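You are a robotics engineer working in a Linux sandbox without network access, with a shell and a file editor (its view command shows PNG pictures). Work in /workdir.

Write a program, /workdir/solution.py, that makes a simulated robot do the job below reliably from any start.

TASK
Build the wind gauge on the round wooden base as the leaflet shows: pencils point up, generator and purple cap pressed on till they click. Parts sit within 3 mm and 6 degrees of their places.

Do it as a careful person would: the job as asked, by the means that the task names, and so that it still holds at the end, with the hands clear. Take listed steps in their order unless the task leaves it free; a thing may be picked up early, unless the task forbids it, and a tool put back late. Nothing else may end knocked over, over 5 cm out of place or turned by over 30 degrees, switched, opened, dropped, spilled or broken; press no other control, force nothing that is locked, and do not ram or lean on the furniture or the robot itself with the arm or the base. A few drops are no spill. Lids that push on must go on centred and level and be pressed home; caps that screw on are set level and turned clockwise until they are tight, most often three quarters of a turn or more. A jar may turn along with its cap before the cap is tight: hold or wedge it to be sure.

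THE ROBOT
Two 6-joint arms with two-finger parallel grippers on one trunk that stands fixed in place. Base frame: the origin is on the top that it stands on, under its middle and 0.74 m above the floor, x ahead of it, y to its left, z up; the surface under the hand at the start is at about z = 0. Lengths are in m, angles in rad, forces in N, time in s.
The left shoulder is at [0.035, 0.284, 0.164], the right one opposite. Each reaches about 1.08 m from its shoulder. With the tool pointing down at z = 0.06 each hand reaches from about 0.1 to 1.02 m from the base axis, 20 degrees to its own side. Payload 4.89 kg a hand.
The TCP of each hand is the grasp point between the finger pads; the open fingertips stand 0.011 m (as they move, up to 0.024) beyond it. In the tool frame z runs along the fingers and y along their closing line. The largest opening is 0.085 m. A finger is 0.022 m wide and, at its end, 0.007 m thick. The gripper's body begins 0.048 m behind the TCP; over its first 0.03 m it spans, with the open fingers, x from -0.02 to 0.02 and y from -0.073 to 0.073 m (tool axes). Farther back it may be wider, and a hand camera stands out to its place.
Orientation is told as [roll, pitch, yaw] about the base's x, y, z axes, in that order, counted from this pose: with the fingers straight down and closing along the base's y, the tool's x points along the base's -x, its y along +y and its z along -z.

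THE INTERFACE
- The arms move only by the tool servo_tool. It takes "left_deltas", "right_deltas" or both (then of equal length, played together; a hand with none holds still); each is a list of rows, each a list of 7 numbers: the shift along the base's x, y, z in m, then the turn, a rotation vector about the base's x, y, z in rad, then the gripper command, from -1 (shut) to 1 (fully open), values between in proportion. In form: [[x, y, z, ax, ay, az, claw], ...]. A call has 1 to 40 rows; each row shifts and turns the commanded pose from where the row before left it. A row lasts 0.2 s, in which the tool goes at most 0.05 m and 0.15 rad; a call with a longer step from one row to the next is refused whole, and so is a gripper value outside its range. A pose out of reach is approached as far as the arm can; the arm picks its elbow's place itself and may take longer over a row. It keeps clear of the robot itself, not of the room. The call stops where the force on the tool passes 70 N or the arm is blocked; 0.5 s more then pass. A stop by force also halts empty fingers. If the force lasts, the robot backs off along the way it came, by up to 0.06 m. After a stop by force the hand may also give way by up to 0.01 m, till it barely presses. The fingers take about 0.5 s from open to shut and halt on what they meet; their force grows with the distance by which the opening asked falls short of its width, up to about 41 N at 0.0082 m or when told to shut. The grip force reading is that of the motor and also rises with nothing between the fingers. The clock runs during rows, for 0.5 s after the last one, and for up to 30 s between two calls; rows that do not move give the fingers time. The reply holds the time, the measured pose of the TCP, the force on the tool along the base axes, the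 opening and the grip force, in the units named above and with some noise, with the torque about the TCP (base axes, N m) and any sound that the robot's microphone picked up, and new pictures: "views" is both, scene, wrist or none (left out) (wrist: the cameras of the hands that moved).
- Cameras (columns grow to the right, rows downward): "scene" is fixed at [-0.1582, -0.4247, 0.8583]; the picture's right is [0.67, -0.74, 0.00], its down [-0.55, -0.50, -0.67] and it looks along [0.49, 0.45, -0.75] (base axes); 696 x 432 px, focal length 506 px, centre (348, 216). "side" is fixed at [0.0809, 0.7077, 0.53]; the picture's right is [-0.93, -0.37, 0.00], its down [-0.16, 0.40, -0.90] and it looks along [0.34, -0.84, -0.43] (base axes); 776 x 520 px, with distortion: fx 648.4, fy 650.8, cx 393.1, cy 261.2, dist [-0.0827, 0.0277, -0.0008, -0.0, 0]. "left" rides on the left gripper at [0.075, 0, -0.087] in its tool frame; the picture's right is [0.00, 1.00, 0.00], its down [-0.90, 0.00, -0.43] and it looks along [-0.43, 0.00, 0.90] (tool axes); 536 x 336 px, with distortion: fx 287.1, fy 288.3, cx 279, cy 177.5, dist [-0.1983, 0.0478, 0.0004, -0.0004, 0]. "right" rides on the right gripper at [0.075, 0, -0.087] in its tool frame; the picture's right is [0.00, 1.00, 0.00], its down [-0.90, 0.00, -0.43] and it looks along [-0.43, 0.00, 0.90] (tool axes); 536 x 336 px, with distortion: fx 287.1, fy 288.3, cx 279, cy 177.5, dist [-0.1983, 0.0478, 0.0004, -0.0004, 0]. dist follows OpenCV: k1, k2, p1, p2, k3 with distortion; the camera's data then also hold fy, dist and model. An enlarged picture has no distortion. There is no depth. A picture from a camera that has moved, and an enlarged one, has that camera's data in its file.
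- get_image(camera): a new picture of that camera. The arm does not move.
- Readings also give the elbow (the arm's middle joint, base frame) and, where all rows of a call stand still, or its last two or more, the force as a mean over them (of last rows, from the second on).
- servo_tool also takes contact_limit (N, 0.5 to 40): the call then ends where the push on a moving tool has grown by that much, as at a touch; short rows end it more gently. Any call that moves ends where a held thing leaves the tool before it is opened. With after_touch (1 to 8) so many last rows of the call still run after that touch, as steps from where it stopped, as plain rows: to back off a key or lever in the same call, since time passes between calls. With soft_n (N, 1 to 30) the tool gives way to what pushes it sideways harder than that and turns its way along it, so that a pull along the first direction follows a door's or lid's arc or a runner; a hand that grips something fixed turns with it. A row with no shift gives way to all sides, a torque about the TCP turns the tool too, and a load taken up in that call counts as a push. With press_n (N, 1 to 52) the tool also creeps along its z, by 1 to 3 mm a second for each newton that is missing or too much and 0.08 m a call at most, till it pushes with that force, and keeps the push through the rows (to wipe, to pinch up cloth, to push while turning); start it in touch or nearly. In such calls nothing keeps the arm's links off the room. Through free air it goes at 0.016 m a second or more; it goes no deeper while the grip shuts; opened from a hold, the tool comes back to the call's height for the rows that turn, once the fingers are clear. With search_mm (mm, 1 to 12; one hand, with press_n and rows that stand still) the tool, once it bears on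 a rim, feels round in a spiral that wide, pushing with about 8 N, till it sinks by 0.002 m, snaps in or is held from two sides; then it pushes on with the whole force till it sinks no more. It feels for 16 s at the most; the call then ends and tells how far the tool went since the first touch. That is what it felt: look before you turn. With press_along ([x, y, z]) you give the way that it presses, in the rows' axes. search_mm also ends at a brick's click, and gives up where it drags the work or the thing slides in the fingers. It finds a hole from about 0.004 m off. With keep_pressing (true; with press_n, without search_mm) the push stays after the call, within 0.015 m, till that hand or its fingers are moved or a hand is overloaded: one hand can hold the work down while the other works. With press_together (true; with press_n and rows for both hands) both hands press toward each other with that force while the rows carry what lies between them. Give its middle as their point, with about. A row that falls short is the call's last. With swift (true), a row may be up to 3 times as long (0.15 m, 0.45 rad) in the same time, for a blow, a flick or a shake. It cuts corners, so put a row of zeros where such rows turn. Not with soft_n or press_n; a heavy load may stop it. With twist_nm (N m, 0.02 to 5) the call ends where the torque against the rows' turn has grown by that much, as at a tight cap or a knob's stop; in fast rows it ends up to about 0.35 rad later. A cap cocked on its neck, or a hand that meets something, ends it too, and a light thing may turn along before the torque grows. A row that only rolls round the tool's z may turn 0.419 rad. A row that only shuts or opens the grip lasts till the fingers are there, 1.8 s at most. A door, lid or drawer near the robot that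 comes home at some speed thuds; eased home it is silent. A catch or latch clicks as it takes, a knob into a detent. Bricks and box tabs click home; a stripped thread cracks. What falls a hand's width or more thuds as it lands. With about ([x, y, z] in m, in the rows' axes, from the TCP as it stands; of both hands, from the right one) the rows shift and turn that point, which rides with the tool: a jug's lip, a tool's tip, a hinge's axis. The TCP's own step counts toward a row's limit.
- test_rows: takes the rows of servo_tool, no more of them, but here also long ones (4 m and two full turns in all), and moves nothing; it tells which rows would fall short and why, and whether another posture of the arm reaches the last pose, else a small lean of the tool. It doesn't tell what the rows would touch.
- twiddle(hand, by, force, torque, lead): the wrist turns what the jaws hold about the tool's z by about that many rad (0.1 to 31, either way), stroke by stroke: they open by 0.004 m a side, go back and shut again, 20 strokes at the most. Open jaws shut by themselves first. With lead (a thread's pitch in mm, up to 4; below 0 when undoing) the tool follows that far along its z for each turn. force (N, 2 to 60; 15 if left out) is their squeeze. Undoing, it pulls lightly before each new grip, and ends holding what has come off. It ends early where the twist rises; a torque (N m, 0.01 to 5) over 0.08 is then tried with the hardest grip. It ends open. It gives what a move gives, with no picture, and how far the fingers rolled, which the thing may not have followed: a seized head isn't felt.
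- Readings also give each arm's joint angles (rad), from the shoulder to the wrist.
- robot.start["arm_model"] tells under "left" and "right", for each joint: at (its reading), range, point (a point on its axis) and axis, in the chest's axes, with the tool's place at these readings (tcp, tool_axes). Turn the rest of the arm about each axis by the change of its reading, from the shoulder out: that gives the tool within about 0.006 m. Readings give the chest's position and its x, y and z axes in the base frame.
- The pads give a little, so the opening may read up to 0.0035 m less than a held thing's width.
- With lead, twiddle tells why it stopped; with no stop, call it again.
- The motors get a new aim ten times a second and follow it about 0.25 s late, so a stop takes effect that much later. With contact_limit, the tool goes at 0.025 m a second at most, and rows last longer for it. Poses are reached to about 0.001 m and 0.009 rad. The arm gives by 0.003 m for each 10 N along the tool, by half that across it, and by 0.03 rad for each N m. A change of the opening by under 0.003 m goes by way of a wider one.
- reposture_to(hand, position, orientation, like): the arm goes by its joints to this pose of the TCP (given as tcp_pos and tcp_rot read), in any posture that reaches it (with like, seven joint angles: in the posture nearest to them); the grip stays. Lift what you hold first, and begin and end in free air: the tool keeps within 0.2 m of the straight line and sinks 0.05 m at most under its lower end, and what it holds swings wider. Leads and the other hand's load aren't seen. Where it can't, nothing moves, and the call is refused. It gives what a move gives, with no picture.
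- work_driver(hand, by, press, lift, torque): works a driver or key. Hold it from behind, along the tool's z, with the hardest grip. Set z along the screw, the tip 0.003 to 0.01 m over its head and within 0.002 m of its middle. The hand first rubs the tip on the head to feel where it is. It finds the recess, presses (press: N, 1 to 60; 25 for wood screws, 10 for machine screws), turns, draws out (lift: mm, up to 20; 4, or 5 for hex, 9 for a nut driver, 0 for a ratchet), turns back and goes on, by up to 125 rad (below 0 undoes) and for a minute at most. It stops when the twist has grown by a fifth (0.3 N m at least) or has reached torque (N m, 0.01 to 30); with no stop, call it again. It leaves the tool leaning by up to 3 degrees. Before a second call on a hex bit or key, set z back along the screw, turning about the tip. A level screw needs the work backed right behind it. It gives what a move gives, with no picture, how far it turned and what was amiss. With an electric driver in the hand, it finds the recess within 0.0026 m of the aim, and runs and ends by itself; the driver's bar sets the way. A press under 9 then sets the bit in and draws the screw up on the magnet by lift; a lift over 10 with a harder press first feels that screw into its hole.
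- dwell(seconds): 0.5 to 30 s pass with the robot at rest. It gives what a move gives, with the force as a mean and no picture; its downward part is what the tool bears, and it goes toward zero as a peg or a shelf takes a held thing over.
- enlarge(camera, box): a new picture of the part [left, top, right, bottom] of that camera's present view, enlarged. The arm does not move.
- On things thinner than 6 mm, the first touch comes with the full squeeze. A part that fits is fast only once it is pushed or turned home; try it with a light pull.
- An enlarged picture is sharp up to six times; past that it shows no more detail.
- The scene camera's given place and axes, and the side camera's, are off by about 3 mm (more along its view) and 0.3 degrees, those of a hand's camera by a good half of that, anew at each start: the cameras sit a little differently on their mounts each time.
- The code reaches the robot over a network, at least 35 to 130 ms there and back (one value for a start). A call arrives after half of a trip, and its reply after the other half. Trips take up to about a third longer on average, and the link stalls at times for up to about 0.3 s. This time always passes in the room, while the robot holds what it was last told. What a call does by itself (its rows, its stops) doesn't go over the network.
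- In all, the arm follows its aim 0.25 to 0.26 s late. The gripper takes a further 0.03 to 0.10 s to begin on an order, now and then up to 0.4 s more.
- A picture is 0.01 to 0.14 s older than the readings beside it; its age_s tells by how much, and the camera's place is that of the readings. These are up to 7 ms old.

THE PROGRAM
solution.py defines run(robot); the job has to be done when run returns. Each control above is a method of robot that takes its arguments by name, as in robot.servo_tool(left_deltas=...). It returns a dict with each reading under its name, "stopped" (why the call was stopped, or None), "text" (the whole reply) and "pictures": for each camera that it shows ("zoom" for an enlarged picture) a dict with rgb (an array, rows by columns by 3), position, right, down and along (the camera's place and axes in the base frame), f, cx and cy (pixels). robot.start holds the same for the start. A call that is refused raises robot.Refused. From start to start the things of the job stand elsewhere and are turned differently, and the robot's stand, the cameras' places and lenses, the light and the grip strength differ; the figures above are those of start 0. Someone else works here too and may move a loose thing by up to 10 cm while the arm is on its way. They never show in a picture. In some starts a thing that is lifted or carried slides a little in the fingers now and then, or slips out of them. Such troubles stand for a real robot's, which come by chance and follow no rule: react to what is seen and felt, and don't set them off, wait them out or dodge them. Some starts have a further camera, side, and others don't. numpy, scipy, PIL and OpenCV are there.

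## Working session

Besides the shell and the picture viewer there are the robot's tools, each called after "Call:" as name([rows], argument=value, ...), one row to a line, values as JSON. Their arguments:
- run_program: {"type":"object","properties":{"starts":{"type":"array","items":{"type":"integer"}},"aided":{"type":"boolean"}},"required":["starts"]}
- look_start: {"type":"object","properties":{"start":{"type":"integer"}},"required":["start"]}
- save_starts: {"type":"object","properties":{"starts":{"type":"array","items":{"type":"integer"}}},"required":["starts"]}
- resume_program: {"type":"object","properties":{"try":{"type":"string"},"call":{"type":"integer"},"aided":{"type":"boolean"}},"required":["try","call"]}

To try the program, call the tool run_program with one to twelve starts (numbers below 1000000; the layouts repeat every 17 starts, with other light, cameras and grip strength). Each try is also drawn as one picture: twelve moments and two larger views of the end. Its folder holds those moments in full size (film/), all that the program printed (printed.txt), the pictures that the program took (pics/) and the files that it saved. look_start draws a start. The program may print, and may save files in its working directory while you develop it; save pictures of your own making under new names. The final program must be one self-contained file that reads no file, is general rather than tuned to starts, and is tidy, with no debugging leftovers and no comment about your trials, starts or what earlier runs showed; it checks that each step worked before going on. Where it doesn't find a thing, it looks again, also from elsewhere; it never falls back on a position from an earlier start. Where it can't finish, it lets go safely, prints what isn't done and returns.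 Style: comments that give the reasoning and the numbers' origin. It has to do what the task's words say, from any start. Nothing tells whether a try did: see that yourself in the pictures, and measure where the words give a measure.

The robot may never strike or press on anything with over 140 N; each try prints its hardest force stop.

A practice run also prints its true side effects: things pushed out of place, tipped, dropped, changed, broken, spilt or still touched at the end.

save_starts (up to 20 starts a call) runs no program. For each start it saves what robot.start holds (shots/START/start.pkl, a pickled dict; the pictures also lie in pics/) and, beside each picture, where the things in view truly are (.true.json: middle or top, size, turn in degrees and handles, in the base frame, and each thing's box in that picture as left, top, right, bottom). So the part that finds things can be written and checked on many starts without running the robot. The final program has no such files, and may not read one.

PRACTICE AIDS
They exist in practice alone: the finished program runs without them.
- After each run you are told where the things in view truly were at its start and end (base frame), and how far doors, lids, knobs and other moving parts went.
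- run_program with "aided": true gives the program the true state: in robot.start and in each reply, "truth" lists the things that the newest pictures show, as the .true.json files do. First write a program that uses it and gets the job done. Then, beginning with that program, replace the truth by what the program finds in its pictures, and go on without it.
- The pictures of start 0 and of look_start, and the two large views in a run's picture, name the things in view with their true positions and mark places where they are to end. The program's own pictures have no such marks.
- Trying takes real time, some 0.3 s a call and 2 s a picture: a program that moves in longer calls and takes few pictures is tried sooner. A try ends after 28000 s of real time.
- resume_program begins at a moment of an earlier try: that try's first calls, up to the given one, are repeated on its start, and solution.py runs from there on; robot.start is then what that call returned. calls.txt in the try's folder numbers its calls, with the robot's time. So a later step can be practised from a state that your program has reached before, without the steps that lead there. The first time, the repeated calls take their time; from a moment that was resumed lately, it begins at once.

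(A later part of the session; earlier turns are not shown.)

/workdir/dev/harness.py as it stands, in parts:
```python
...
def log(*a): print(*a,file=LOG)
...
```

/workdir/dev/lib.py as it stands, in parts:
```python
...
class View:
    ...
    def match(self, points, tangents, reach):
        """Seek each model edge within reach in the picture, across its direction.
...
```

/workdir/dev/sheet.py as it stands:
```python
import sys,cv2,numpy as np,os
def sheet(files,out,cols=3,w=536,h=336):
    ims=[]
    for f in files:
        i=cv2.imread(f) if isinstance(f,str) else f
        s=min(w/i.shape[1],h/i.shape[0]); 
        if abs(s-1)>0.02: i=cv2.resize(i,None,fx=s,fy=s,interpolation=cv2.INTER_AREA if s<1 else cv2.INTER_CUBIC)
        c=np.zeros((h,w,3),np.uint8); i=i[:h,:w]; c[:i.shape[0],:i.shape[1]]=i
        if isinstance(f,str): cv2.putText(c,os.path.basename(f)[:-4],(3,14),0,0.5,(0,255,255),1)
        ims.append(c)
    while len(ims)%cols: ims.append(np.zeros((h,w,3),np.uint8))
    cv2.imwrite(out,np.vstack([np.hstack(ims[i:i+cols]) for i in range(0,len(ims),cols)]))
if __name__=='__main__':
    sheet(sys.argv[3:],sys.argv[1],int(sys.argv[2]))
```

Call:
run_program(starts=[1,2,3,4,5,6,8,10,11,13,15,16], aided=true)

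```text
start 1: the program ran to its end; ended at 388 s after 172 calls; force stops 0; side effects: none; picture: runs/018_start1/film.png
truly, at the start (base frame, m): half pencil middle [0.27, 0.32, 0.056], turned -90.0 degrees; spacer sleeve middle [0.215, 0.077, 0.032], turned -85.0 degrees; half pencil middle [0.325, 0.32, 0.056], turned -70.0 degrees; spacer sleeve middle [0.229, 0.362, 0.032], turned 175.0 degrees; half pencil middle [0.38, 0.32, 0.056], turned -50.0 degrees; spacer sleeve middle [0.157, 0.315, 0.02], turned 13.0 degrees; tower deck middle [0.334, 0.463, 0.022], turned -90.0 degrees; rotor hub middle [0.164, 0.081, 0.009], turned -95.0 degrees; wind scoop middle [0.436, -0.01, 0.019], turned 151.0 degrees; wind scoop middle [0.447, 0.077, 0.02], turned 99.0 degrees; wind scoop middle [0.169, -0.069, 0.007], turned 75.0 degrees; wind scoop middle [0.351, -0.03, 0.023], turned -85.0 degrees; locking disc middle [0.228, -0.044, 0.016], turned 21.0 degrees; small generator middle [0.438, -0.072, 0.043], turned 69.0 degrees; spindle cap middle [0.173, 0.207, 0.008], turned 157.0 degrees; wind gauge leaflet middle [0.612, 0.198, 0.133], turned -89.0 degrees
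truly, at the end (base frame, m): half pencil middle [0.27, 0.32, 0.056], turned -90.0 degrees; spacer sleeve middle [0.215, 0.077, 0.032], turned -85.0 degrees; half pencil middle [0.325, 0.32, 0.056], turned -70.0 degrees; spacer sleeve middle [0.229, 0.362, 0.032], turned 175.0 degrees; half pencil middle [0.38, 0.32, 0.056], turned -50.0 degrees; spacer sleeve middle [0.157, 0.315, 0.02], turned 13.0 degrees; tower deck middle [0.334, 0.463, 0.022], turned -90.0 degrees; rotor hub middle [0.164, 0.081, 0.009], turned -95.0 degrees; wind scoop middle [0.436, -0.01, 0.019], turned 151.0 degrees; wind scoop middle [0.447, 0.077, 0.02], turned 99.0 degrees; wind scoop middle [0.169, -0.069, 0.007], turned 75.0 degrees; wind scoop middle [0.351, -0.03, 0.023], turned -85.0 degrees; locking disc middle [0.228, -0.044, 0.016], turned 21.0 degrees; small generator middle [0.438, -0.072, 0.043], turned 69.0 degrees; spindle cap middle [0.173, 0.207, 0.008], turned 157.0 degrees; tower base middle [0.335, 0.205, 0.028], turned -90.0 degrees
{'black': -1} [('white', 4), ('yellow', 8), ('black', 217), ('yellow', 12), ('yellow', 10)] calls 172 pics 88 real 766 338

start 2: the program ran to its end; ended at 208 s after 103 calls; force stops 0; side effects: none; picture: runs/018_start2/film.png
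truly, at the start (base frame, m): half pencil middle [0.27, 0.27, 0.056], turned -90.0 degrees; spacer sleeve middle [0.422, 0.341, 0.032], turned -92.0 degrees; half pencil middle [0.325, 0.27, 0.056], turned -70.0 degrees; spacer sleeve middle [0.231, 0.137, 0.032], turned 128.0 degrees; half pencil middle [0.38, 0.27, 0.056], turned -50.0 degrees; spacer sleeve middle [0.295, 0.436, 0.032], turned -9.0 degrees; tower deck middle [0.154, 0.281, 0.014], turned 134.0 degrees; rotor hub middle [0.47, -0.117, 0.021], turned -157.0 degrees; wind scoop middle [0.412, 0.076, 0.019], turned 154.0 degrees; wind scoop middle [0.19, 0.038, 0.015], turned -9.0 degrees; wind scoop middle [0.181, -0.056, 0.011], turned 141.0 degrees; wind scoop middle [0.273, -0.054, 0.019], turned 141.0 degrees; locking disc middle [0.157, -0.187, 0.004], turned -139.0 degrees; small generator middle [0.174, 0.145, 0.031], turned -168.0 degrees; spindle cap middle [0.437, 0.016, 0.02], turned 145.0 degrees; tower base middle [0.335, 0.155, 0.028], turned -90.0 degrees
truly, at the end (base frame, m): half pencil middle [0.27, 0.27, 0.056], turned -90.0 degrees; spacer sleeve middle [0.422, 0.341, 0.032], turned -92.0 degrees; half pencil middle [0.325, 0.27, 0.056], turned -70.0 degrees; spacer sleeve middle [0.231, 0.137, 0.032], turned 128.0 degrees; half pencil middle [0.38, 0.27, 0.056], turned -50.0 degrees; spacer sleeve middle [0.295, 0.436, 0.032], turned -9.0 degrees; tower deck middle [0.154, 0.281, 0.014], turned 134.0 degrees; rotor hub middle [0.47, -0.117, 0.021], turned -157.0 degrees; wind scoop middle [0.412, 0.076, 0.019], turned 154.0 degrees; wind scoop middle [0.19, 0.038, 0.015], turned -9.0 degrees; wind scoop middle [0.181, -0.056, 0.011], turned 141.0 degrees; wind scoop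 middle [0.273, -0.054, 0.019], turned 141.0 degrees; locking disc middle [0.157, -0.187, 0.004], turned -139.0 degrees; small generator middle [0.174, 0.145, 0.031], turned -168.0 degrees; spindle cap middle [0.437, 0.016, 0.02], turned 145.0 degrees; wind gauge leaflet middle [0.602, 0.154, 0.133], turned -91.0 degrees
{} [('red', 11)] calls 103 pics 47 real 470 188

start 3: the program ran to its end; ended at 181 s after 87 calls; force stops 0; side effects: none; picture: runs/018_start3/film.png
truly, at the start (base frame, m): half pencil middle [0.27, 0.07, 0.056], turned -90.0 degrees; spacer sleeve middle [0.431, -0.06, 0.032], turned 160.0 degrees; half pencil middle [0.325, 0.07, 0.056], turned -70.0 degrees; spacer sleeve middle [0.422, -0.159, 0.032], turned 46.0 degrees; half pencil middle [0.38, 0.07, 0.056], turned -50.0 degrees; spacer sleeve middle [0.276, 0.2, 0.032], turned 1.0 degrees; tower deck middle [0.334, 0.213, 0.022], turned -90.0 degrees; rotor hub middle [0.185, -0.186, 0.016], turned 96.0 degrees; wind scoop middle [0.458, 0.105, 0.019], turned 99.0 degrees; wind scoop middle [0.2, -0.105, 0.015], turned 10.0 degrees; wind scoop middle [0.31, -0.2, 0.019], turned 50.0 degrees; wind scoop middle [0.25, -0.26, 0.019], turned -157.0 degrees; locking disc middle [0.177, -0.301, 0.004], turned -176.0 degrees; small generator middle [0.448, -0.198, 0.043], turned 165.0 degrees; spindle cap middle [0.312, -0.283, 0.02], turned -85.0 degrees; wind gauge leaflet middle [0.588, 0.008, 0.133], turned -92.0 degrees
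truly, at the end (base frame, m): half pencil middle [0.27, 0.07, 0.056], turned -90.0 degrees; spacer sleeve middle [0.431, -0.06, 0.032], turned 160.0 degrees; half pencil middle [0.325, 0.07, 0.056], turned -70.0 degrees; spacer sleeve middle [0.422, -0.159, 0.032], turned 46.0 degrees; half pencil middle [0.38, 0.07, 0.056], turned -50.0 degrees; spacer sleeve middle [0.276, 0.2, 0.032], turned 1.0 degrees; tower deck middle [0.334, 0.213, 0.022], turned -90.0 degrees; rotor hub middle [0.185, -0.186, 0.016], turned 96.0 degrees; wind scoop middle [0.458, 0.105, 0.019], turned 99.0 degrees; wind scoop middle [0.2, -0.105, 0.015], turned 10.0 degrees; wind scoop middle [0.31, -0.2, 0.019], turned 50.0 degrees; wind scoop middle [0.25, -0.26, 0.019], turned -157.0 degrees; locking disc middle [0.177, -0.301, 0.004], turned -176.0 degrees; small generator middle [0.448, -0.198, 0.043], turned 165.0 degrees; spindle cap middle [0.312, -0.283, 0.02], turned -85.0 degrees; tower base middle [0.335, -0.045, 0.028], turned -90.0 degrees
{} [('yellow', 8), ('yellow', 9)] calls 87 pics 42 real 467 163

start 4: the program ran to its end; ended at 324 s after 155 calls; force stops 0; side effects: none; picture: runs/018_start4/film.png
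truly, at the start (base frame, m): half pencil middle [0.27, 0.07, 0.056], turned -90.0 degrees; spacer sleeve middle [0.197, 0.115, 0.032], turned 10.0 degrees; half pencil middle [0.325, 0.07, 0.056], turned -70.0 degrees; spacer sleeve middle [0.439, -0.101, 0.032], turned -134.0 degrees; half pencil middle [0.38, 0.07, 0.056], turned -50.0 degrees; spacer sleeve middle [0.391, 0.307, 0.007], turned -178.0 degrees; tower deck middle [0.16, 0.014, 0.015], turned 24.0 degrees; rotor hub middle [0.185, -0.198, 0.016], turned -162.0 degrees; wind scoop middle [0.156, -0.112, 0.007], turned 30.0 degrees; wind scoop middle [0.452, 0.101, 0.019], turned 117.0 degrees; wind scoop middle [0.402, -0.213, 0.019], turned -174.0 degrees; wind scoop middle [0.17, -0.266, 0.007], turned -97.0 degrees; locking disc middle [0.295, -0.138, 0.016], turned -83.0 degrees; small generator middle [0.46, -0.3, 0.043], turned 56.0 degrees; spindle cap middle [0.235, -0.296, 0.02], turned -119.0 degrees; wind gauge leaflet middle [0.599, -0.041, 0.133], turned -94.0 degrees
truly, at the end (base frame, m): half pencil middle [0.27, 0.07, 0.056], turned -90.0 degrees; spacer sleeve middle [0.197, 0.115, 0.032], turned 10.0 degrees; half pencil middle [0.325, 0.07, 0.056], turned -70.0 degrees; spacer sleeve middle [0.439, -0.101, 0.032], turned -134.0 degrees; half pencil middle [0.38, 0.07, 0.056], turned -50.0 degrees; spacer sleeve middle [0.391, 0.307, 0.007], turned -178.0 degrees; tower deck middle [0.16, 0.014, 0.015], turned 24.0 degrees; rotor hub middle [0.185, -0.198, 0.016], turned -162.0 degrees; wind scoop middle [0.156, -0.112, 0.007], turned 30.0 degrees; wind scoop middle [0.452, 0.101, 0.019], turned 117.0 degrees; wind scoop middle [0.402, -0.213, 0.019], turned -174.0 degrees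; wind scoop middle [0.17, -0.266, 0.007], turned -97.0 degrees; locking disc middle [0.295, -0.138, 0.016], turned -83.0 degrees; small generator middle [0.46, -0.3, 0.043], turned 56.0 degrees; spindle cap middle [0.235, -0.296, 0.02], turned -119.0 degrees; tower base middle [0.335, -0.045, 0.028], turned -90.0 degrees
{'yellow': 2} [] calls 155 pics 77 real 647 275

start 5: the program ran to its end; ended at 212 s after 100 calls; force stops 0; side effects: none; picture: runs/018_start5/film.png
truly, at the start (base frame, m): half pencil middle [0.27, 0.32, 0.056], turned -90.0 degrees; spacer sleeve middle [0.393, 0.486, 0.032], turned 80.0 degrees; half pencil middle [0.325, 0.32, 0.056], turned -70.0 degrees; spacer sleeve middle [0.302, 0.349, 0.032], turned -48.0 degrees; half pencil middle [0.38, 0.32, 0.056], turned -50.0 degrees; spacer sleeve middle [0.458, 0.122, 0.032], turned -33.0 degrees; tower deck middle [0.334, 0.463, 0.022], turned -90.0 degrees; rotor hub middle [0.303, 0.088, 0.021], turned -59.0 degrees; wind scoop middle [0.385, 0.094, 0.02], turned -106.0 degrees; wind scoop middle [0.413, 0.024, 0.019], turned 179.0 degrees; wind scoop middle [0.193, 0.279, 0.015], turned 62.0 degrees; wind scoop middle [0.355, -0.042, 0.022], turned -173.0 degrees; locking disc middle [0.159, 0.023, 0.004], turned -129.0 degrees; small generator middle [0.211, -0.036, 0.043], turned -179.0 degrees; spindle cap middle [0.419, -0.089, 0.02], turned 159.0 degrees; blue wiping cloth middle [0.295, 0.85, 0.023], its own corners [[0.339, 0.833, 0.005], [0.283, 0.759, 0.006], [0.28, 0.888, 0.035], [0.353, 0.936, 0.017]], 24% lying open
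truly, at the end (base frame, m): half pencil middle [0.27, 0.32, 0.056], turned -90.0 degrees; spacer sleeve middle [0.393, 0.486, 0.032], turned 80.0 degrees; half pencil middle [0.325, 0.32, 0.056], turned -70.0 degrees; spacer sleeve middle [0.302, 0.349, 0.032], turned -48.0 degrees; half pencil middle [0.38, 0.32, 0.056], turned -50.0 degrees; spacer sleeve middle [0.458, 0.122, 0.032], turned -33.0 degrees; tower deck middle [0.334, 0.463, 0.022], turned -90.0 degrees; rotor hub middle [0.303, 0.088, 0.021], turned -59.0 degrees; wind scoop middle [0.385, 0.094, 0.02], turned -106.0 degrees; wind scoop middle [0.413, 0.024, 0.019], turned 179.0 degrees; wind scoop middle [0.193, 0.279, 0.015], turned 62.0 degrees; wind scoop middle [0.355, -0.042, 0.022], turned -173.0 degrees; locking disc middle [0.159, 0.023, 0.004], turned -129.0 degrees; small generator middle [0.211, -0.036, 0.043], turned -179.0 degrees; spindle cap middle [0.419, -0.089, 0.02], turned 159.0 degrees; tower base middle [0.335, 0.205, 0.028], turned -90.0 degrees
{'white': -1, 'black': -3} [('red', 3), ('white', 3), ('black', 307), ('black', 318), ('white', 11), ('black', 316), ('green', 3)] calls 100 pics 49 real 505 191

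start 6: the program ran to its end; ended at 427 s after 185 calls; force stops 0; side effects: none; picture: runs/018_start6/film.png
truly, at the start (base frame, m): half pencil middle [0.27, 0.27, 0.056], turned -90.0 degrees; spacer sleeve middle [0.459, 0.197, 0.032], turned 14.0 degrees; half pencil middle [0.325, 0.27, 0.056], turned -70.0 degrees; spacer sleeve middle [0.219, 0.321, 0.032], turned -117.0 degrees; half pencil middle [0.38, 0.27, 0.056], turned -50.0 degrees; spacer sleeve middle [0.174, 0.303, 0.02], turned -66.0 degrees; tower deck middle [0.334, 0.413, 0.022], turned -90.0 degrees; rotor hub middle [0.239, 0.121, 0.021], turned 77.0 degrees; wind scoop middle [0.438, 0.054, 0.019], turned 129.0 degrees; wind scoop middle [0.332, 0.028, 0.022], turned 165.0 degrees; wind scoop middle [0.284, -0.078, 0.019], turned 139.0 degrees; wind scoop middle [0.474, -0.114, 0.012], turned -37.0 degrees; locking disc middle [0.186, 0.031, 0.012], turned 26.0 degrees; small generator middle [0.233, 0.188, 0.043], turned -48.0 degrees; spindle cap middle [0.177, -0.02, 0.008], turned 14.0 degrees; blue wiping cloth middle [0.295, 0.8, 0.023], its own corners [[0.339, 0.783, 0.005], [0.283, 0.709, 0.006], [0.28, 0.838, 0.035], [0.353, 0.886, 0.017]], 24% lying open
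truly, at the end (base frame, m): half pencil middle [0.27, 0.27, 0.056], turned -90.0 degrees; spacer sleeve middle [0.459, 0.197, 0.032], turned 14.0 degrees; half pencil middle [0.325, 0.27, 0.056], turned -70.0 degrees; spacer sleeve middle [0.219, 0.321, 0.032], turned -117.0 degrees; half pencil middle [0.38, 0.27, 0.056], turned -50.0 degrees; spacer sleeve middle [0.174, 0.303, 0.02], turned -66.0 degrees; tower deck middle [0.334, 0.413, 0.022], turned -90.0 degrees; rotor hub middle [0.239, 0.121, 0.021], turned 77.0 degrees; wind scoop middle [0.438, 0.054, 0.019], turned 129.0 degrees; wind scoop middle [0.332, 0.028, 0.022], turned 165.0 degrees; wind scoop middle [0.284, -0.078, 0.019], turned 139.0 degrees; wind scoop middle [0.474, -0.114, 0.012], turned -37.0 degrees; locking disc middle [0.186, 0.031, 0.012], turned 26.0 degrees; small generator middle [0.233, 0.188, 0.043], turned -48.0 degrees; spindle cap middle [0.177, -0.02, 0.008], turned 14.0 degrees; wind gauge leaflet middle [0.609, 0.182, 0.133], turned -94.0 degrees
{'yellow': 2} [('white', 6), ('white', 6), ('yellow', 17)] calls 185 pics 93 real 824 380

start 8: the program ran to its end; ended at 431 s after 179 calls; force stops 0; side effects: none; picture: runs/018_start8/film.png
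truly, at the start (base frame, m): half pencil middle [0.27, 0.27, 0.056], turned -90.0 degrees; spacer sleeve middle [0.23, 0.08, 0.032], turned -115.0 degrees; half pencil middle [0.325, 0.27, 0.056], turned -70.0 degrees; spacer sleeve middle [0.41, 0.294, 0.032], turned 136.0 degrees; half pencil middle [0.38, 0.27, 0.056], turned -50.0 degrees; spacer sleeve middle [0.379, 0.024, 0.032], turned -126.0 degrees; tower deck middle [0.334, 0.413, 0.022], turned -90.0 degrees; rotor hub middle [0.269, -0.134, 0.021], turned -101.0 degrees; wind scoop middle [0.297, 0.0, 0.019], turned 92.0 degrees; wind scoop middle [0.369, -0.02, 0.033], turned -1.0 degrees; wind scoop middle [0.419, -0.077, 0.019], turned -37.0 degrees; wind scoop middle [0.169, -0.088, 0.007], turned -121.0 degrees; locking disc middle [0.238, 0.166, 0.016], turned 10.0 degrees; small generator middle [0.177, 0.048, 0.031], turned -36.0 degrees; spindle cap middle [0.18, 0.0, 0.008], turned 90.0 degrees; safety goggles middle [0.61, 0.775, 0.037], turned -70.0 degrees
truly, at the end (base frame, m): half pencil middle [0.27, 0.27, 0.056], turned -90.0 degrees; spacer sleeve middle [0.23, 0.08, 0.032], turned -115.0 degrees; half pencil middle [0.325, 0.27, 0.056], turned -70.0 degrees; spacer sleeve middle [0.41, 0.294, 0.032], turned 136.0 degrees; half pencil middle [0.38, 0.27, 0.056], turned -50.0 degrees; spacer sleeve middle [0.379, 0.024, 0.032], turned -126.0 degrees; tower deck middle [0.334, 0.413, 0.022], turned -90.0 degrees; rotor hub middle [0.269, -0.134, 0.021], turned -101.0 degrees; wind scoop middle [0.297, 0.0, 0.019], turned 92.0 degrees; wind scoop middle [0.369, -0.02, 0.033], turned -1.0 degrees; wind scoop middle [0.419, -0.077, 0.019], turned -37.0 degrees; wind scoop middle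 [0.169, -0.088, 0.007], turned -121.0 degrees; locking disc middle [0.238, 0.166, 0.016], turned 10.0 degrees; small generator middle [0.177, 0.048, 0.031], turned -36.0 degrees; spindle cap middle [0.18, 0.0, 0.008], turned 90.0 degrees; tower base middle [0.335, 0.155, 0.028], turned -90.0 degrees
{'yellow': 1, 'black': -2} [('black', 376), ('black', 275)] calls 179 pics 89 real 864 389

start 10: the program ran to its end; ended at 176 s after 80 calls; force stops 0; side effects: none; picture: runs/018_start10/film.png
truly, at the start (base frame, m): half pencil middle [0.27, 0.32, 0.056], turned -90.0 degrees; spacer sleeve middle [0.187, 0.373, 0.02], turned -122.0 degrees; half pencil middle [0.325, 0.32, 0.056], turned -70.0 degrees; spacer sleeve middle [0.164, 0.291, 0.007], turned -88.0 degrees; half pencil middle [0.38, 0.32, 0.056], turned -50.0 degrees; spacer sleeve middle [0.217, 0.226, 0.032], turned -159.0 degrees; tower deck middle [0.334, 0.463, 0.022], turned -90.0 degrees; rotor hub middle [0.272, -0.04, 0.021], turned 104.0 degrees; wind scoop middle [0.368, -0.006, 0.019], turned -14.0 degrees; wind scoop middle [0.152, -0.108, 0.011], turned -144.0 degrees; wind scoop middle [0.134, 0.011, 0.007], turned -106.0 degrees; wind scoop middle [0.231, 0.156, 0.019], turned 57.0 degrees; locking disc middle [0.44, 0.064, 0.016], turned -164.0 degrees; small generator middle [0.16, 0.11, 0.031], turned -159.0 degrees; spindle cap middle [0.313, 0.05, 0.02], turned 161.0 degrees; wind gauge leaflet middle [0.604, 0.14, 0.133], turned -95.0 degrees
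truly, at the end (base frame, m): half pencil middle [0.27, 0.32, 0.056], turned -90.0 degrees; spacer sleeve middle [0.187, 0.373, 0.02], turned -122.0 degrees; half pencil middle [0.325, 0.32, 0.056], turned -70.0 degrees; spacer sleeve middle [0.164, 0.291, 0.007], turned -88.0 degrees; half pencil middle [0.38, 0.32, 0.056], turned -50.0 degrees; spacer sleeve middle [0.217, 0.226, 0.032], turned -159.0 degrees; tower deck middle [0.334, 0.463, 0.022], turned -90.0 degrees; rotor hub middle [0.272, -0.04, 0.021], turned 104.0 degrees; wind scoop middle [0.368, -0.006, 0.019], turned -14.0 degrees; wind scoop middle [0.152, -0.108, 0.011], turned -144.0 degrees; wind scoop middle [0.134, 0.011, 0.007], turned -106.0 degrees; wind scoop middle [0.231, 0.156, 0.019], turned 57.0 degrees; locking disc middle [0.44, 0.064, 0.016], turned -164.0 degrees; small generator middle [0.16, 0.11, 0.031], turned -159.0 degrees; spindle cap middle [0.313, 0.05, 0.02], turned 161.0 degrees; tower base middle [0.335, 0.205, 0.028], turned -90.0 degrees
{'white': -1, 'black': -1} [('white', 4), ('white', 5), ('black', 447)] calls 80 pics 40 real 437 159

start 11: the program ran to its end; ended at 238 s after 111 calls; force stops 0; side effects: none; picture: runs/018_start11/film.png
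truly, at the start (base frame, m): half pencil middle [0.22, 0.32, 0.056], turned -90.0 degrees; spacer sleeve middle [0.284, 0.367, 0.032], turned -78.0 degrees; half pencil middle [0.275, 0.32, 0.056], turned -70.0 degrees; spacer sleeve middle [0.348, 0.37, 0.032], turned 70.0 degrees; half pencil middle [0.33, 0.32, 0.056], turned -50.0 degrees; spacer sleeve middle [0.215, 0.116, 0.032], turned 165.0 degrees; tower deck middle [0.284, 0.463, 0.022], turned -90.0 degrees; rotor hub middle [0.158, 0.33, 0.021], turned -82.0 degrees; wind scoop middle [0.165, 0.07, 0.019], turned 88.0 degrees; wind scoop middle [0.121, -0.002, 0.011], turned 180.0 degrees; wind scoop middle [0.365, -0.005, 0.019], turned 62.0 degrees; wind scoop middle [0.223, 0.009, 0.019], turned 7.0 degrees; locking disc middle [0.162, -0.08, 0.016], turned 102.0 degrees; small generator middle [0.171, 0.22, 0.043], turned 52.0 degrees; spindle cap middle [0.237, -0.038, 0.02], turned 80.0 degrees; calculator middle [0.57, -0.425, 0.01], turned -102.0 degrees
truly, at the end (base frame, m): half pencil middle [0.22, 0.32, 0.056], turned -90.0 degrees; spacer sleeve middle [0.284, 0.367, 0.032], turned -78.0 degrees; half pencil middle [0.275, 0.32, 0.056], turned -70.0 degrees; spacer sleeve middle [0.348, 0.37, 0.032], turned 70.0 degrees; half pencil middle [0.33, 0.32, 0.056], turned -50.0 degrees; spacer sleeve middle [0.215, 0.116, 0.032], turned 165.0 degrees; tower deck middle [0.284, 0.463, 0.022], turned -90.0 degrees; rotor hub middle [0.158, 0.33, 0.021], turned -82.0 degrees; wind scoop middle [0.165, 0.07, 0.019], turned 88.0 degrees; wind scoop middle [0.121, -0.002, 0.011], turned 180.0 degrees; wind scoop middle [0.365, -0.005, 0.019], turned 62.0 degrees; wind scoop middle [0.223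, 0.009, 0.019], turned 7.0 degrees; locking disc middle [0.162, -0.08, 0.016], turned 102.0 degrees; small generator middle [0.171, 0.22, 0.043], turned 51.0 degrees; spindle cap middle [0.237, -0.038, 0.02], turned 80.0 degrees; wind gauge leaflet middle [0.547, 0.14, 0.133], turned -92.0 degrees
{'black': -2} [('white', 4), ('black', 151), ('black', 74)] calls 111 pics 59 real 567 241

start 13: the program ran to its end; ended at 316 s after 138 calls; force stops 0; side effects: none; picture: runs/018_start13/film.png
truly, at the start (base frame, m): half pencil middle [0.27, 0.27, 0.056], turned -90.0 degrees; spacer sleeve middle [0.369, 0.312, 0.032], turned -52.0 degrees; half pencil middle [0.325, 0.27, 0.056], turned -70.0 degrees; spacer sleeve middle [0.21, 0.319, 0.032], turned -89.0 degrees; half pencil middle [0.38, 0.27, 0.056], turned -50.0 degrees; spacer sleeve middle [0.429, 0.348, 0.032], turned -173.0 degrees; tower deck middle [0.334, 0.413, 0.022], turned -90.0 degrees; rotor hub middle [0.275, 0.034, 0.021], turned -75.0 degrees; wind scoop middle [0.413, 0.276, 0.019], turned -90.0 degrees; wind scoop middle [0.173, 0.111, 0.007], turned -99.0 degrees; wind scoop middle [0.239, -0.223, 0.009], turned 71.0 degrees; wind scoop middle [0.422, -0.022, 0.019], turned -110.0 degrees; locking disc middle [0.186, 0.008, 0.011], turned -111.0 degrees; small generator middle [0.441, -0.117, 0.043], turned 136.0 degrees; spindle cap middle [0.428, 0.111, 0.02], turned 62.0 degrees; wind gauge leaflet middle [0.599, 0.134, 0.133], turned -95.0 degrees
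truly, at the end (base frame, m): half pencil middle [0.27, 0.27, 0.056], turned -90.0 degrees; spacer sleeve middle [0.369, 0.312, 0.032], turned -52.0 degrees; half pencil middle [0.325, 0.27, 0.056], turned -70.0 degrees; spacer sleeve middle [0.21, 0.319, 0.032], turned -89.0 degrees; half pencil middle [0.38, 0.27, 0.056], turned -50.0 degrees; spacer sleeve middle [0.429, 0.348, 0.032], turned -173.0 degrees; tower deck middle [0.334, 0.413, 0.022], turned -90.0 degrees; rotor hub middle [0.275, 0.034, 0.021], turned -75.0 degrees; wind scoop middle [0.413, 0.276, 0.019], turned -90.0 degrees; wind scoop middle [0.173, 0.111, 0.007], turned -99.0 degrees; wind scoop middle [0.239, -0.223, 0.009], turned 71.0 degrees; wind scoop middle [0.422, -0.022, 0.019], turned -110.0 degrees; locking disc middle [0.186, 0.008, 0.011], turned -111.0 degrees; small generator middle [0.441, -0.117, 0.043], turned 136.0 degrees; spindle cap middle [0.428, 0.111, 0.02], turned 62.0 degrees; tower base middle [0.335, 0.155, 0.028], turned -90.0 degrees
{'black': -1} [('black', 299), ('white', 6), ('white', 5), ('yellow', 170)] calls 138 pics 69 real 664 275

start 15: the program ran to its end; ended at 382 s after 175 calls; force stops 0; side effects: none; picture: runs/018_start15/film.png
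truly, at the start (base frame, m): half pencil middle [0.27, 0.07, 0.056], turned -90.0 degrees; spacer sleeve middle [0.424, 0.131, 0.032], turned -138.0 degrees; half pencil middle [0.325, 0.07, 0.056], turned -70.0 degrees; spacer sleeve middle [0.227, 0.09, 0.032], turned 81.0 degrees; half pencil middle [0.38, 0.07, 0.056], turned -50.0 degrees; spacer sleeve middle [0.428, -0.111, 0.032], turned -13.0 degrees; tower deck middle [0.334, 0.213, 0.022], turned -90.0 degrees; rotor hub middle [0.185, -0.377, 0.017], turned -17.0 degrees; wind scoop middle [0.401, -0.196, 0.019], turned -22.0 degrees; wind scoop middle [0.183, -0.234, 0.008], turned -93.0 degrees; wind scoop middle [0.273, -0.274, 0.019], turned -101.0 degrees; wind scoop middle [0.506, -0.331, 0.007], turned 60.0 degrees; locking disc middle [0.21, -0.072, 0.016], turned -63.0 degrees; small generator middle [0.439, 0.078, 0.043], turned -44.0 degrees; spindle cap middle [0.416, -0.233, 0.02], turned -19.0 degrees; wind gauge leaflet middle [0.614, -0.051, 0.133], turned -87.0 degrees
truly, at the end (base frame, m): half pencil middle [0.27, 0.07, 0.056], turned -90.0 degrees; spacer sleeve middle [0.424, 0.131, 0.032], turned -138.0 degrees; half pencil middle [0.325, 0.07, 0.056], turned -70.0 degrees; spacer sleeve middle [0.227, 0.09, 0.032], turned 81.0 degrees; half pencil middle [0.38, 0.07, 0.056], turned -50.0 degrees; spacer sleeve middle [0.428, -0.111, 0.032], turned -13.0 degrees; tower deck middle [0.334, 0.213, 0.022], turned -90.0 degrees; rotor hub middle [0.185, -0.377, 0.017], turned -17.0 degrees; wind scoop middle [0.401, -0.196, 0.019], turned -22.0 degrees; wind scoop middle [0.183, -0.234, 0.008], turned -93.0 degrees; wind scoop middle [0.273, -0.274, 0.019], turned -101.0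 degrees; wind scoop middle [0.506, -0.331, 0.007], turned 60.0 degrees; locking disc middle [0.21, -0.072, 0.016], turned -63.0 degrees; small generator middle [0.439, 0.078, 0.043], turned -44.0 degrees; spindle cap middle [0.416, -0.233, 0.02], turned -19.0 degrees; tower base middle [0.335, -0.045, 0.028], turned -90.0 degrees
{'yellow': 3, 'white': -1} [('white', 163)] calls 175 pics 89 real 751 334

start 16: the program ran to its end; ended at 189 s after 86 calls; force stops 0; side effects: none; picture: runs/018_start16/film.png
truly, at the start (base frame, m): half pencil middle [0.27, 0.17, 0.056], turned -90.0 degrees; spacer sleeve middle [0.293, 0.141, 0.032], turned 21.0 degrees; half pencil middle [0.325, 0.17, 0.056], turned -70.0 degrees; spacer sleeve middle [0.24, 0.001, 0.032], turned 137.0 degrees; half pencil middle [0.38, 0.17, 0.056], turned -50.0 degrees; spacer sleeve middle [0.434, -0.111, 0.032], turned 101.0 degrees; tower deck middle [0.187, 0.219, 0.02], turned -178.0 degrees; rotor hub middle [0.179, -0.001, 0.015], turned 6.0 degrees; wind scoop middle [0.407, -0.069, 0.019], turned -29.0 degrees; wind scoop middle [0.281, -0.138, 0.019], turned -36.0 degrees; wind scoop middle [0.44, -0.193, 0.019], turned 95.0 degrees; wind scoop middle [0.173, -0.082, 0.007], turned 62.0 degrees; locking disc middle [0.231, -0.182, 0.016], turned -135.0 degrees; small generator middle [0.14, -0.13, 0.012], turned 93.0 degrees; spindle cap middle [0.302, -0.233, 0.02], turned 160.0 degrees; wind gauge leaflet middle [0.617, 0.006, 0.133], turned -91.0 degrees
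truly, at the end (base frame, m): half pencil middle [0.27, 0.17, 0.056], turned -90.0 degrees; spacer sleeve middle [0.293, 0.141, 0.032], turned 21.0 degrees; half pencil middle [0.325, 0.17, 0.056], turned -70.0 degrees; spacer sleeve middle [0.24, 0.001, 0.032], turned 137.0 degrees; half pencil middle [0.38, 0.17, 0.056], turned -50.0 degrees; spacer sleeve middle [0.434, -0.111, 0.032], turned 101.0 degrees; tower deck middle [0.187, 0.219, 0.02], turned -178.0 degrees; rotor hub middle [0.179, -0.001, 0.015], turned 6.0 degrees; wind scoop middle [0.407, -0.069, 0.019], turned -29.0 degrees; wind scoop middle [0.281, -0.138, 0.019], turned -36.0 degrees; wind scoop middle [0.44, -0.193, 0.019], turned 95.0 degrees; wind scoop middle [0.173, -0.082, 0.007], turned 62.0 degrees; locking disc middle [0.231, -0.182, 0.016], turned -135.0 degrees; small generator middle [0.14, -0.13, 0.012], turned 93.0 degrees; spindle cap middle [0.302, -0.233, 0.02], turned 160.0 degrees; pink wiping cloth middle [0.276, 0.558, 0.026], its own corners [[0.311, 0.47, 0.014], [0.299, 0.541, 0.005], [0.241, 0.681, 0.046], [0.314, 0.499, 0.037]], 24% lying open
{'black': -1} [('black', 235), ('green', 4), ('green', 5)] calls 86 pics 42 real 468 179
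```

```bash
cd /workdir
cat > dev/e_log.py <<'EOF'
import re,glob,sys,numpy as np,cv2
from sheet import sheet
rows=[]
for f in sorted(glob.glob(f'runs/{sys.argv[1]}_*/log.txt')):
    for l in open(f):
        m=re.match(r'\s+(rec\S+) at\[(.*?)\] tilt(\d+) ev(\S+) like\[(.*?)\] err(\S+) t(\S+)',l)
        if m: rows.append((f[:-7]+m[1],m[1].split('_')[-1],m[2],float(m[4]),[float(x) for x in m[5].split()],float(m[6]),float(m[7])))
for c in sorted({r[1] for r in rows}):
    R=[r for r in rows if r[1]==c]
    good=[r for r in R if r[5]<4]; bad=[r for r in R if r[5]>25]; mid=[r for r in R if 4<=r[5]<=25]
    f=lambda A:(len(A),np.round(np.nanpercentile([r[4][0] for r in A],[0,10,50,90,100]),2).tolist(),np.round(np.percentile([r[3] for r in A],[0,50,100])).tolist(),int(sum(np.isnan(r[4][0]) for r in A))) if A else 0
    print(c,'t%.1f'%np.mean([r[6] for r in R]),'\n  good',f(good),'\n  mid',f(mid),'\n  bad',f(bad))
S=[r for r in rows if r[5]>25 and r[4][0]>0.55 and r[1]!='wood']
sheet([cv2.imread(r[0]+'.jpg')[:,:536] for r in S[:20]],'/tmp/o.png',5,400,250); print([(r[0][9:],r[4][0]) for r in S[:20]])
EOF
dev/py dev/e_log.py 018 2>&1 | grep -v Warn
```

```text
black t2.1 
  good (18, [0.28, 0.66, 0.88, 0.94, 0.95], [81.0, 116.0, 166.0], 0) 
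  mid (2, [0.19, 0.25, 0.48, 0.7, 0.76], [-17.0, 27.0, 71.0], 0) 
  bad (232, [0.0, 0.0, 0.22, 0.66, 0.84], [-119.0, 4.0, 56.0], 2)
blue t9.2 
  good (12, [0.72, 0.77, 0.83, 0.86, 0.89], [222.0, 294.0, 394.0], 0) 
  mid 0 
  bad 0
green t3.0 
  good (48, [0.82, 0.91, 0.94, 0.96, 0.98], [87.0, 113.0, 158.0], 0) 
  mid (2, [0.61, 0.65, 0.79, 0.93, 0.97], [50.0, 50.0, 51.0], 0) 
  bad 0
metal t3.1 
  good (15, [0.5, 0.6, 0.73, 0.81, 0.81], [43.0, 114.0, 153.0], 0) 
  mid (3, [0.52, 0.52, 0.54, 0.64, 0.67], [51.0, 51.0, 57.0], 0) 
  bad (221, [0.0, 0.2, 0.36, 0.59, 0.76], [-64.0, -2.0, 47.0], 5)
orange t5.3 
  good (17, [0.75, 0.77, 0.82, 0.85, 0.86], [165.0, 250.0, 315.0], 0) 
  mid 0 
  bad 0
purple t1.8 
  good (16, [0.59, 0.86, 0.93, 0.97, 0.98], [29.0, 42.0, 65.0], 0) 
  mid 0 
  bad 0
red t7.0 
  good (12, [0.66, 0.66, 0.72, 0.74, 0.78], [99.0, 133.0, 253.0], 0) 
  mid (3, [0.63, 0.66, 0.76, 0.82, 0.83], [57.0, 141.0, 149.0], 0) 
  bad 0
white t6.3 
  good (35, [0.61, 0.68, 0.75, 0.87, 0.92], [93.0, 149.0, 266.0], 0) 
  mid (25, [0.25, 0.45, 0.62, 0.72, 0.84], [-8.0, 67.0, 134.0], 1) 
  bad (191, [0.01, 0.22, 0.38, 0.49, 0.62], [-127.0, 1.0, 72.0], 2)
wood t4.8 
  good 0 
  mid 0 
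  bad (12, [0.75, 0.77, 0.8, 0.82, 0.83], [38.0, 314.0, 443.0], 0)
yellow t3.5 
  good (17, [0.0, 0.0, 0.45, 0.7, 0.76], [6.0, 17.0, 55.0], 0) 
  mid (28, [0.0, 0.11, 0.46, 0.63, 0.78], [-18.0, 20.0, 65.0], 0) 
  bad (6, [0.0, 0.2, 0.47, 0.62, 0.71], [-9.0, 22.0, 138.0], 0)
[('start1/rec033_3_metal', 0.59), ('start1/rec035_10_black', 0.61), ('start1/rec105_63_white', 0.58), ('start1/rec106_68_black', 0.77), ('start1/rec164_102_black', 0.71), ('start10/rec035_5_metal', 0.62), ('start10/rec050_20_white', 0.56), ('start10/rec057_31_metal', 0.72), ('start10/rec080_45_black', 0.59), ('start11/rec086_49_metal', 0.67), ('start11/rec095_59_black', 0.66), ('start13/rec034_3_metal', 0.63), ('start13/rec052_14_metal', 0.56), ('start13/rec060_29_metal', 0.57), ('start13/rec061_33_black', 0.77), ('start13/rec095_48_black', 0.79), ('start13/rec099_60_black', 0.74), ('start13/rec107_62_black', 0.76), ('start13/rec137_76_yellow', 0.71), ('start15/rec036_5_metal', 0.65)]
```

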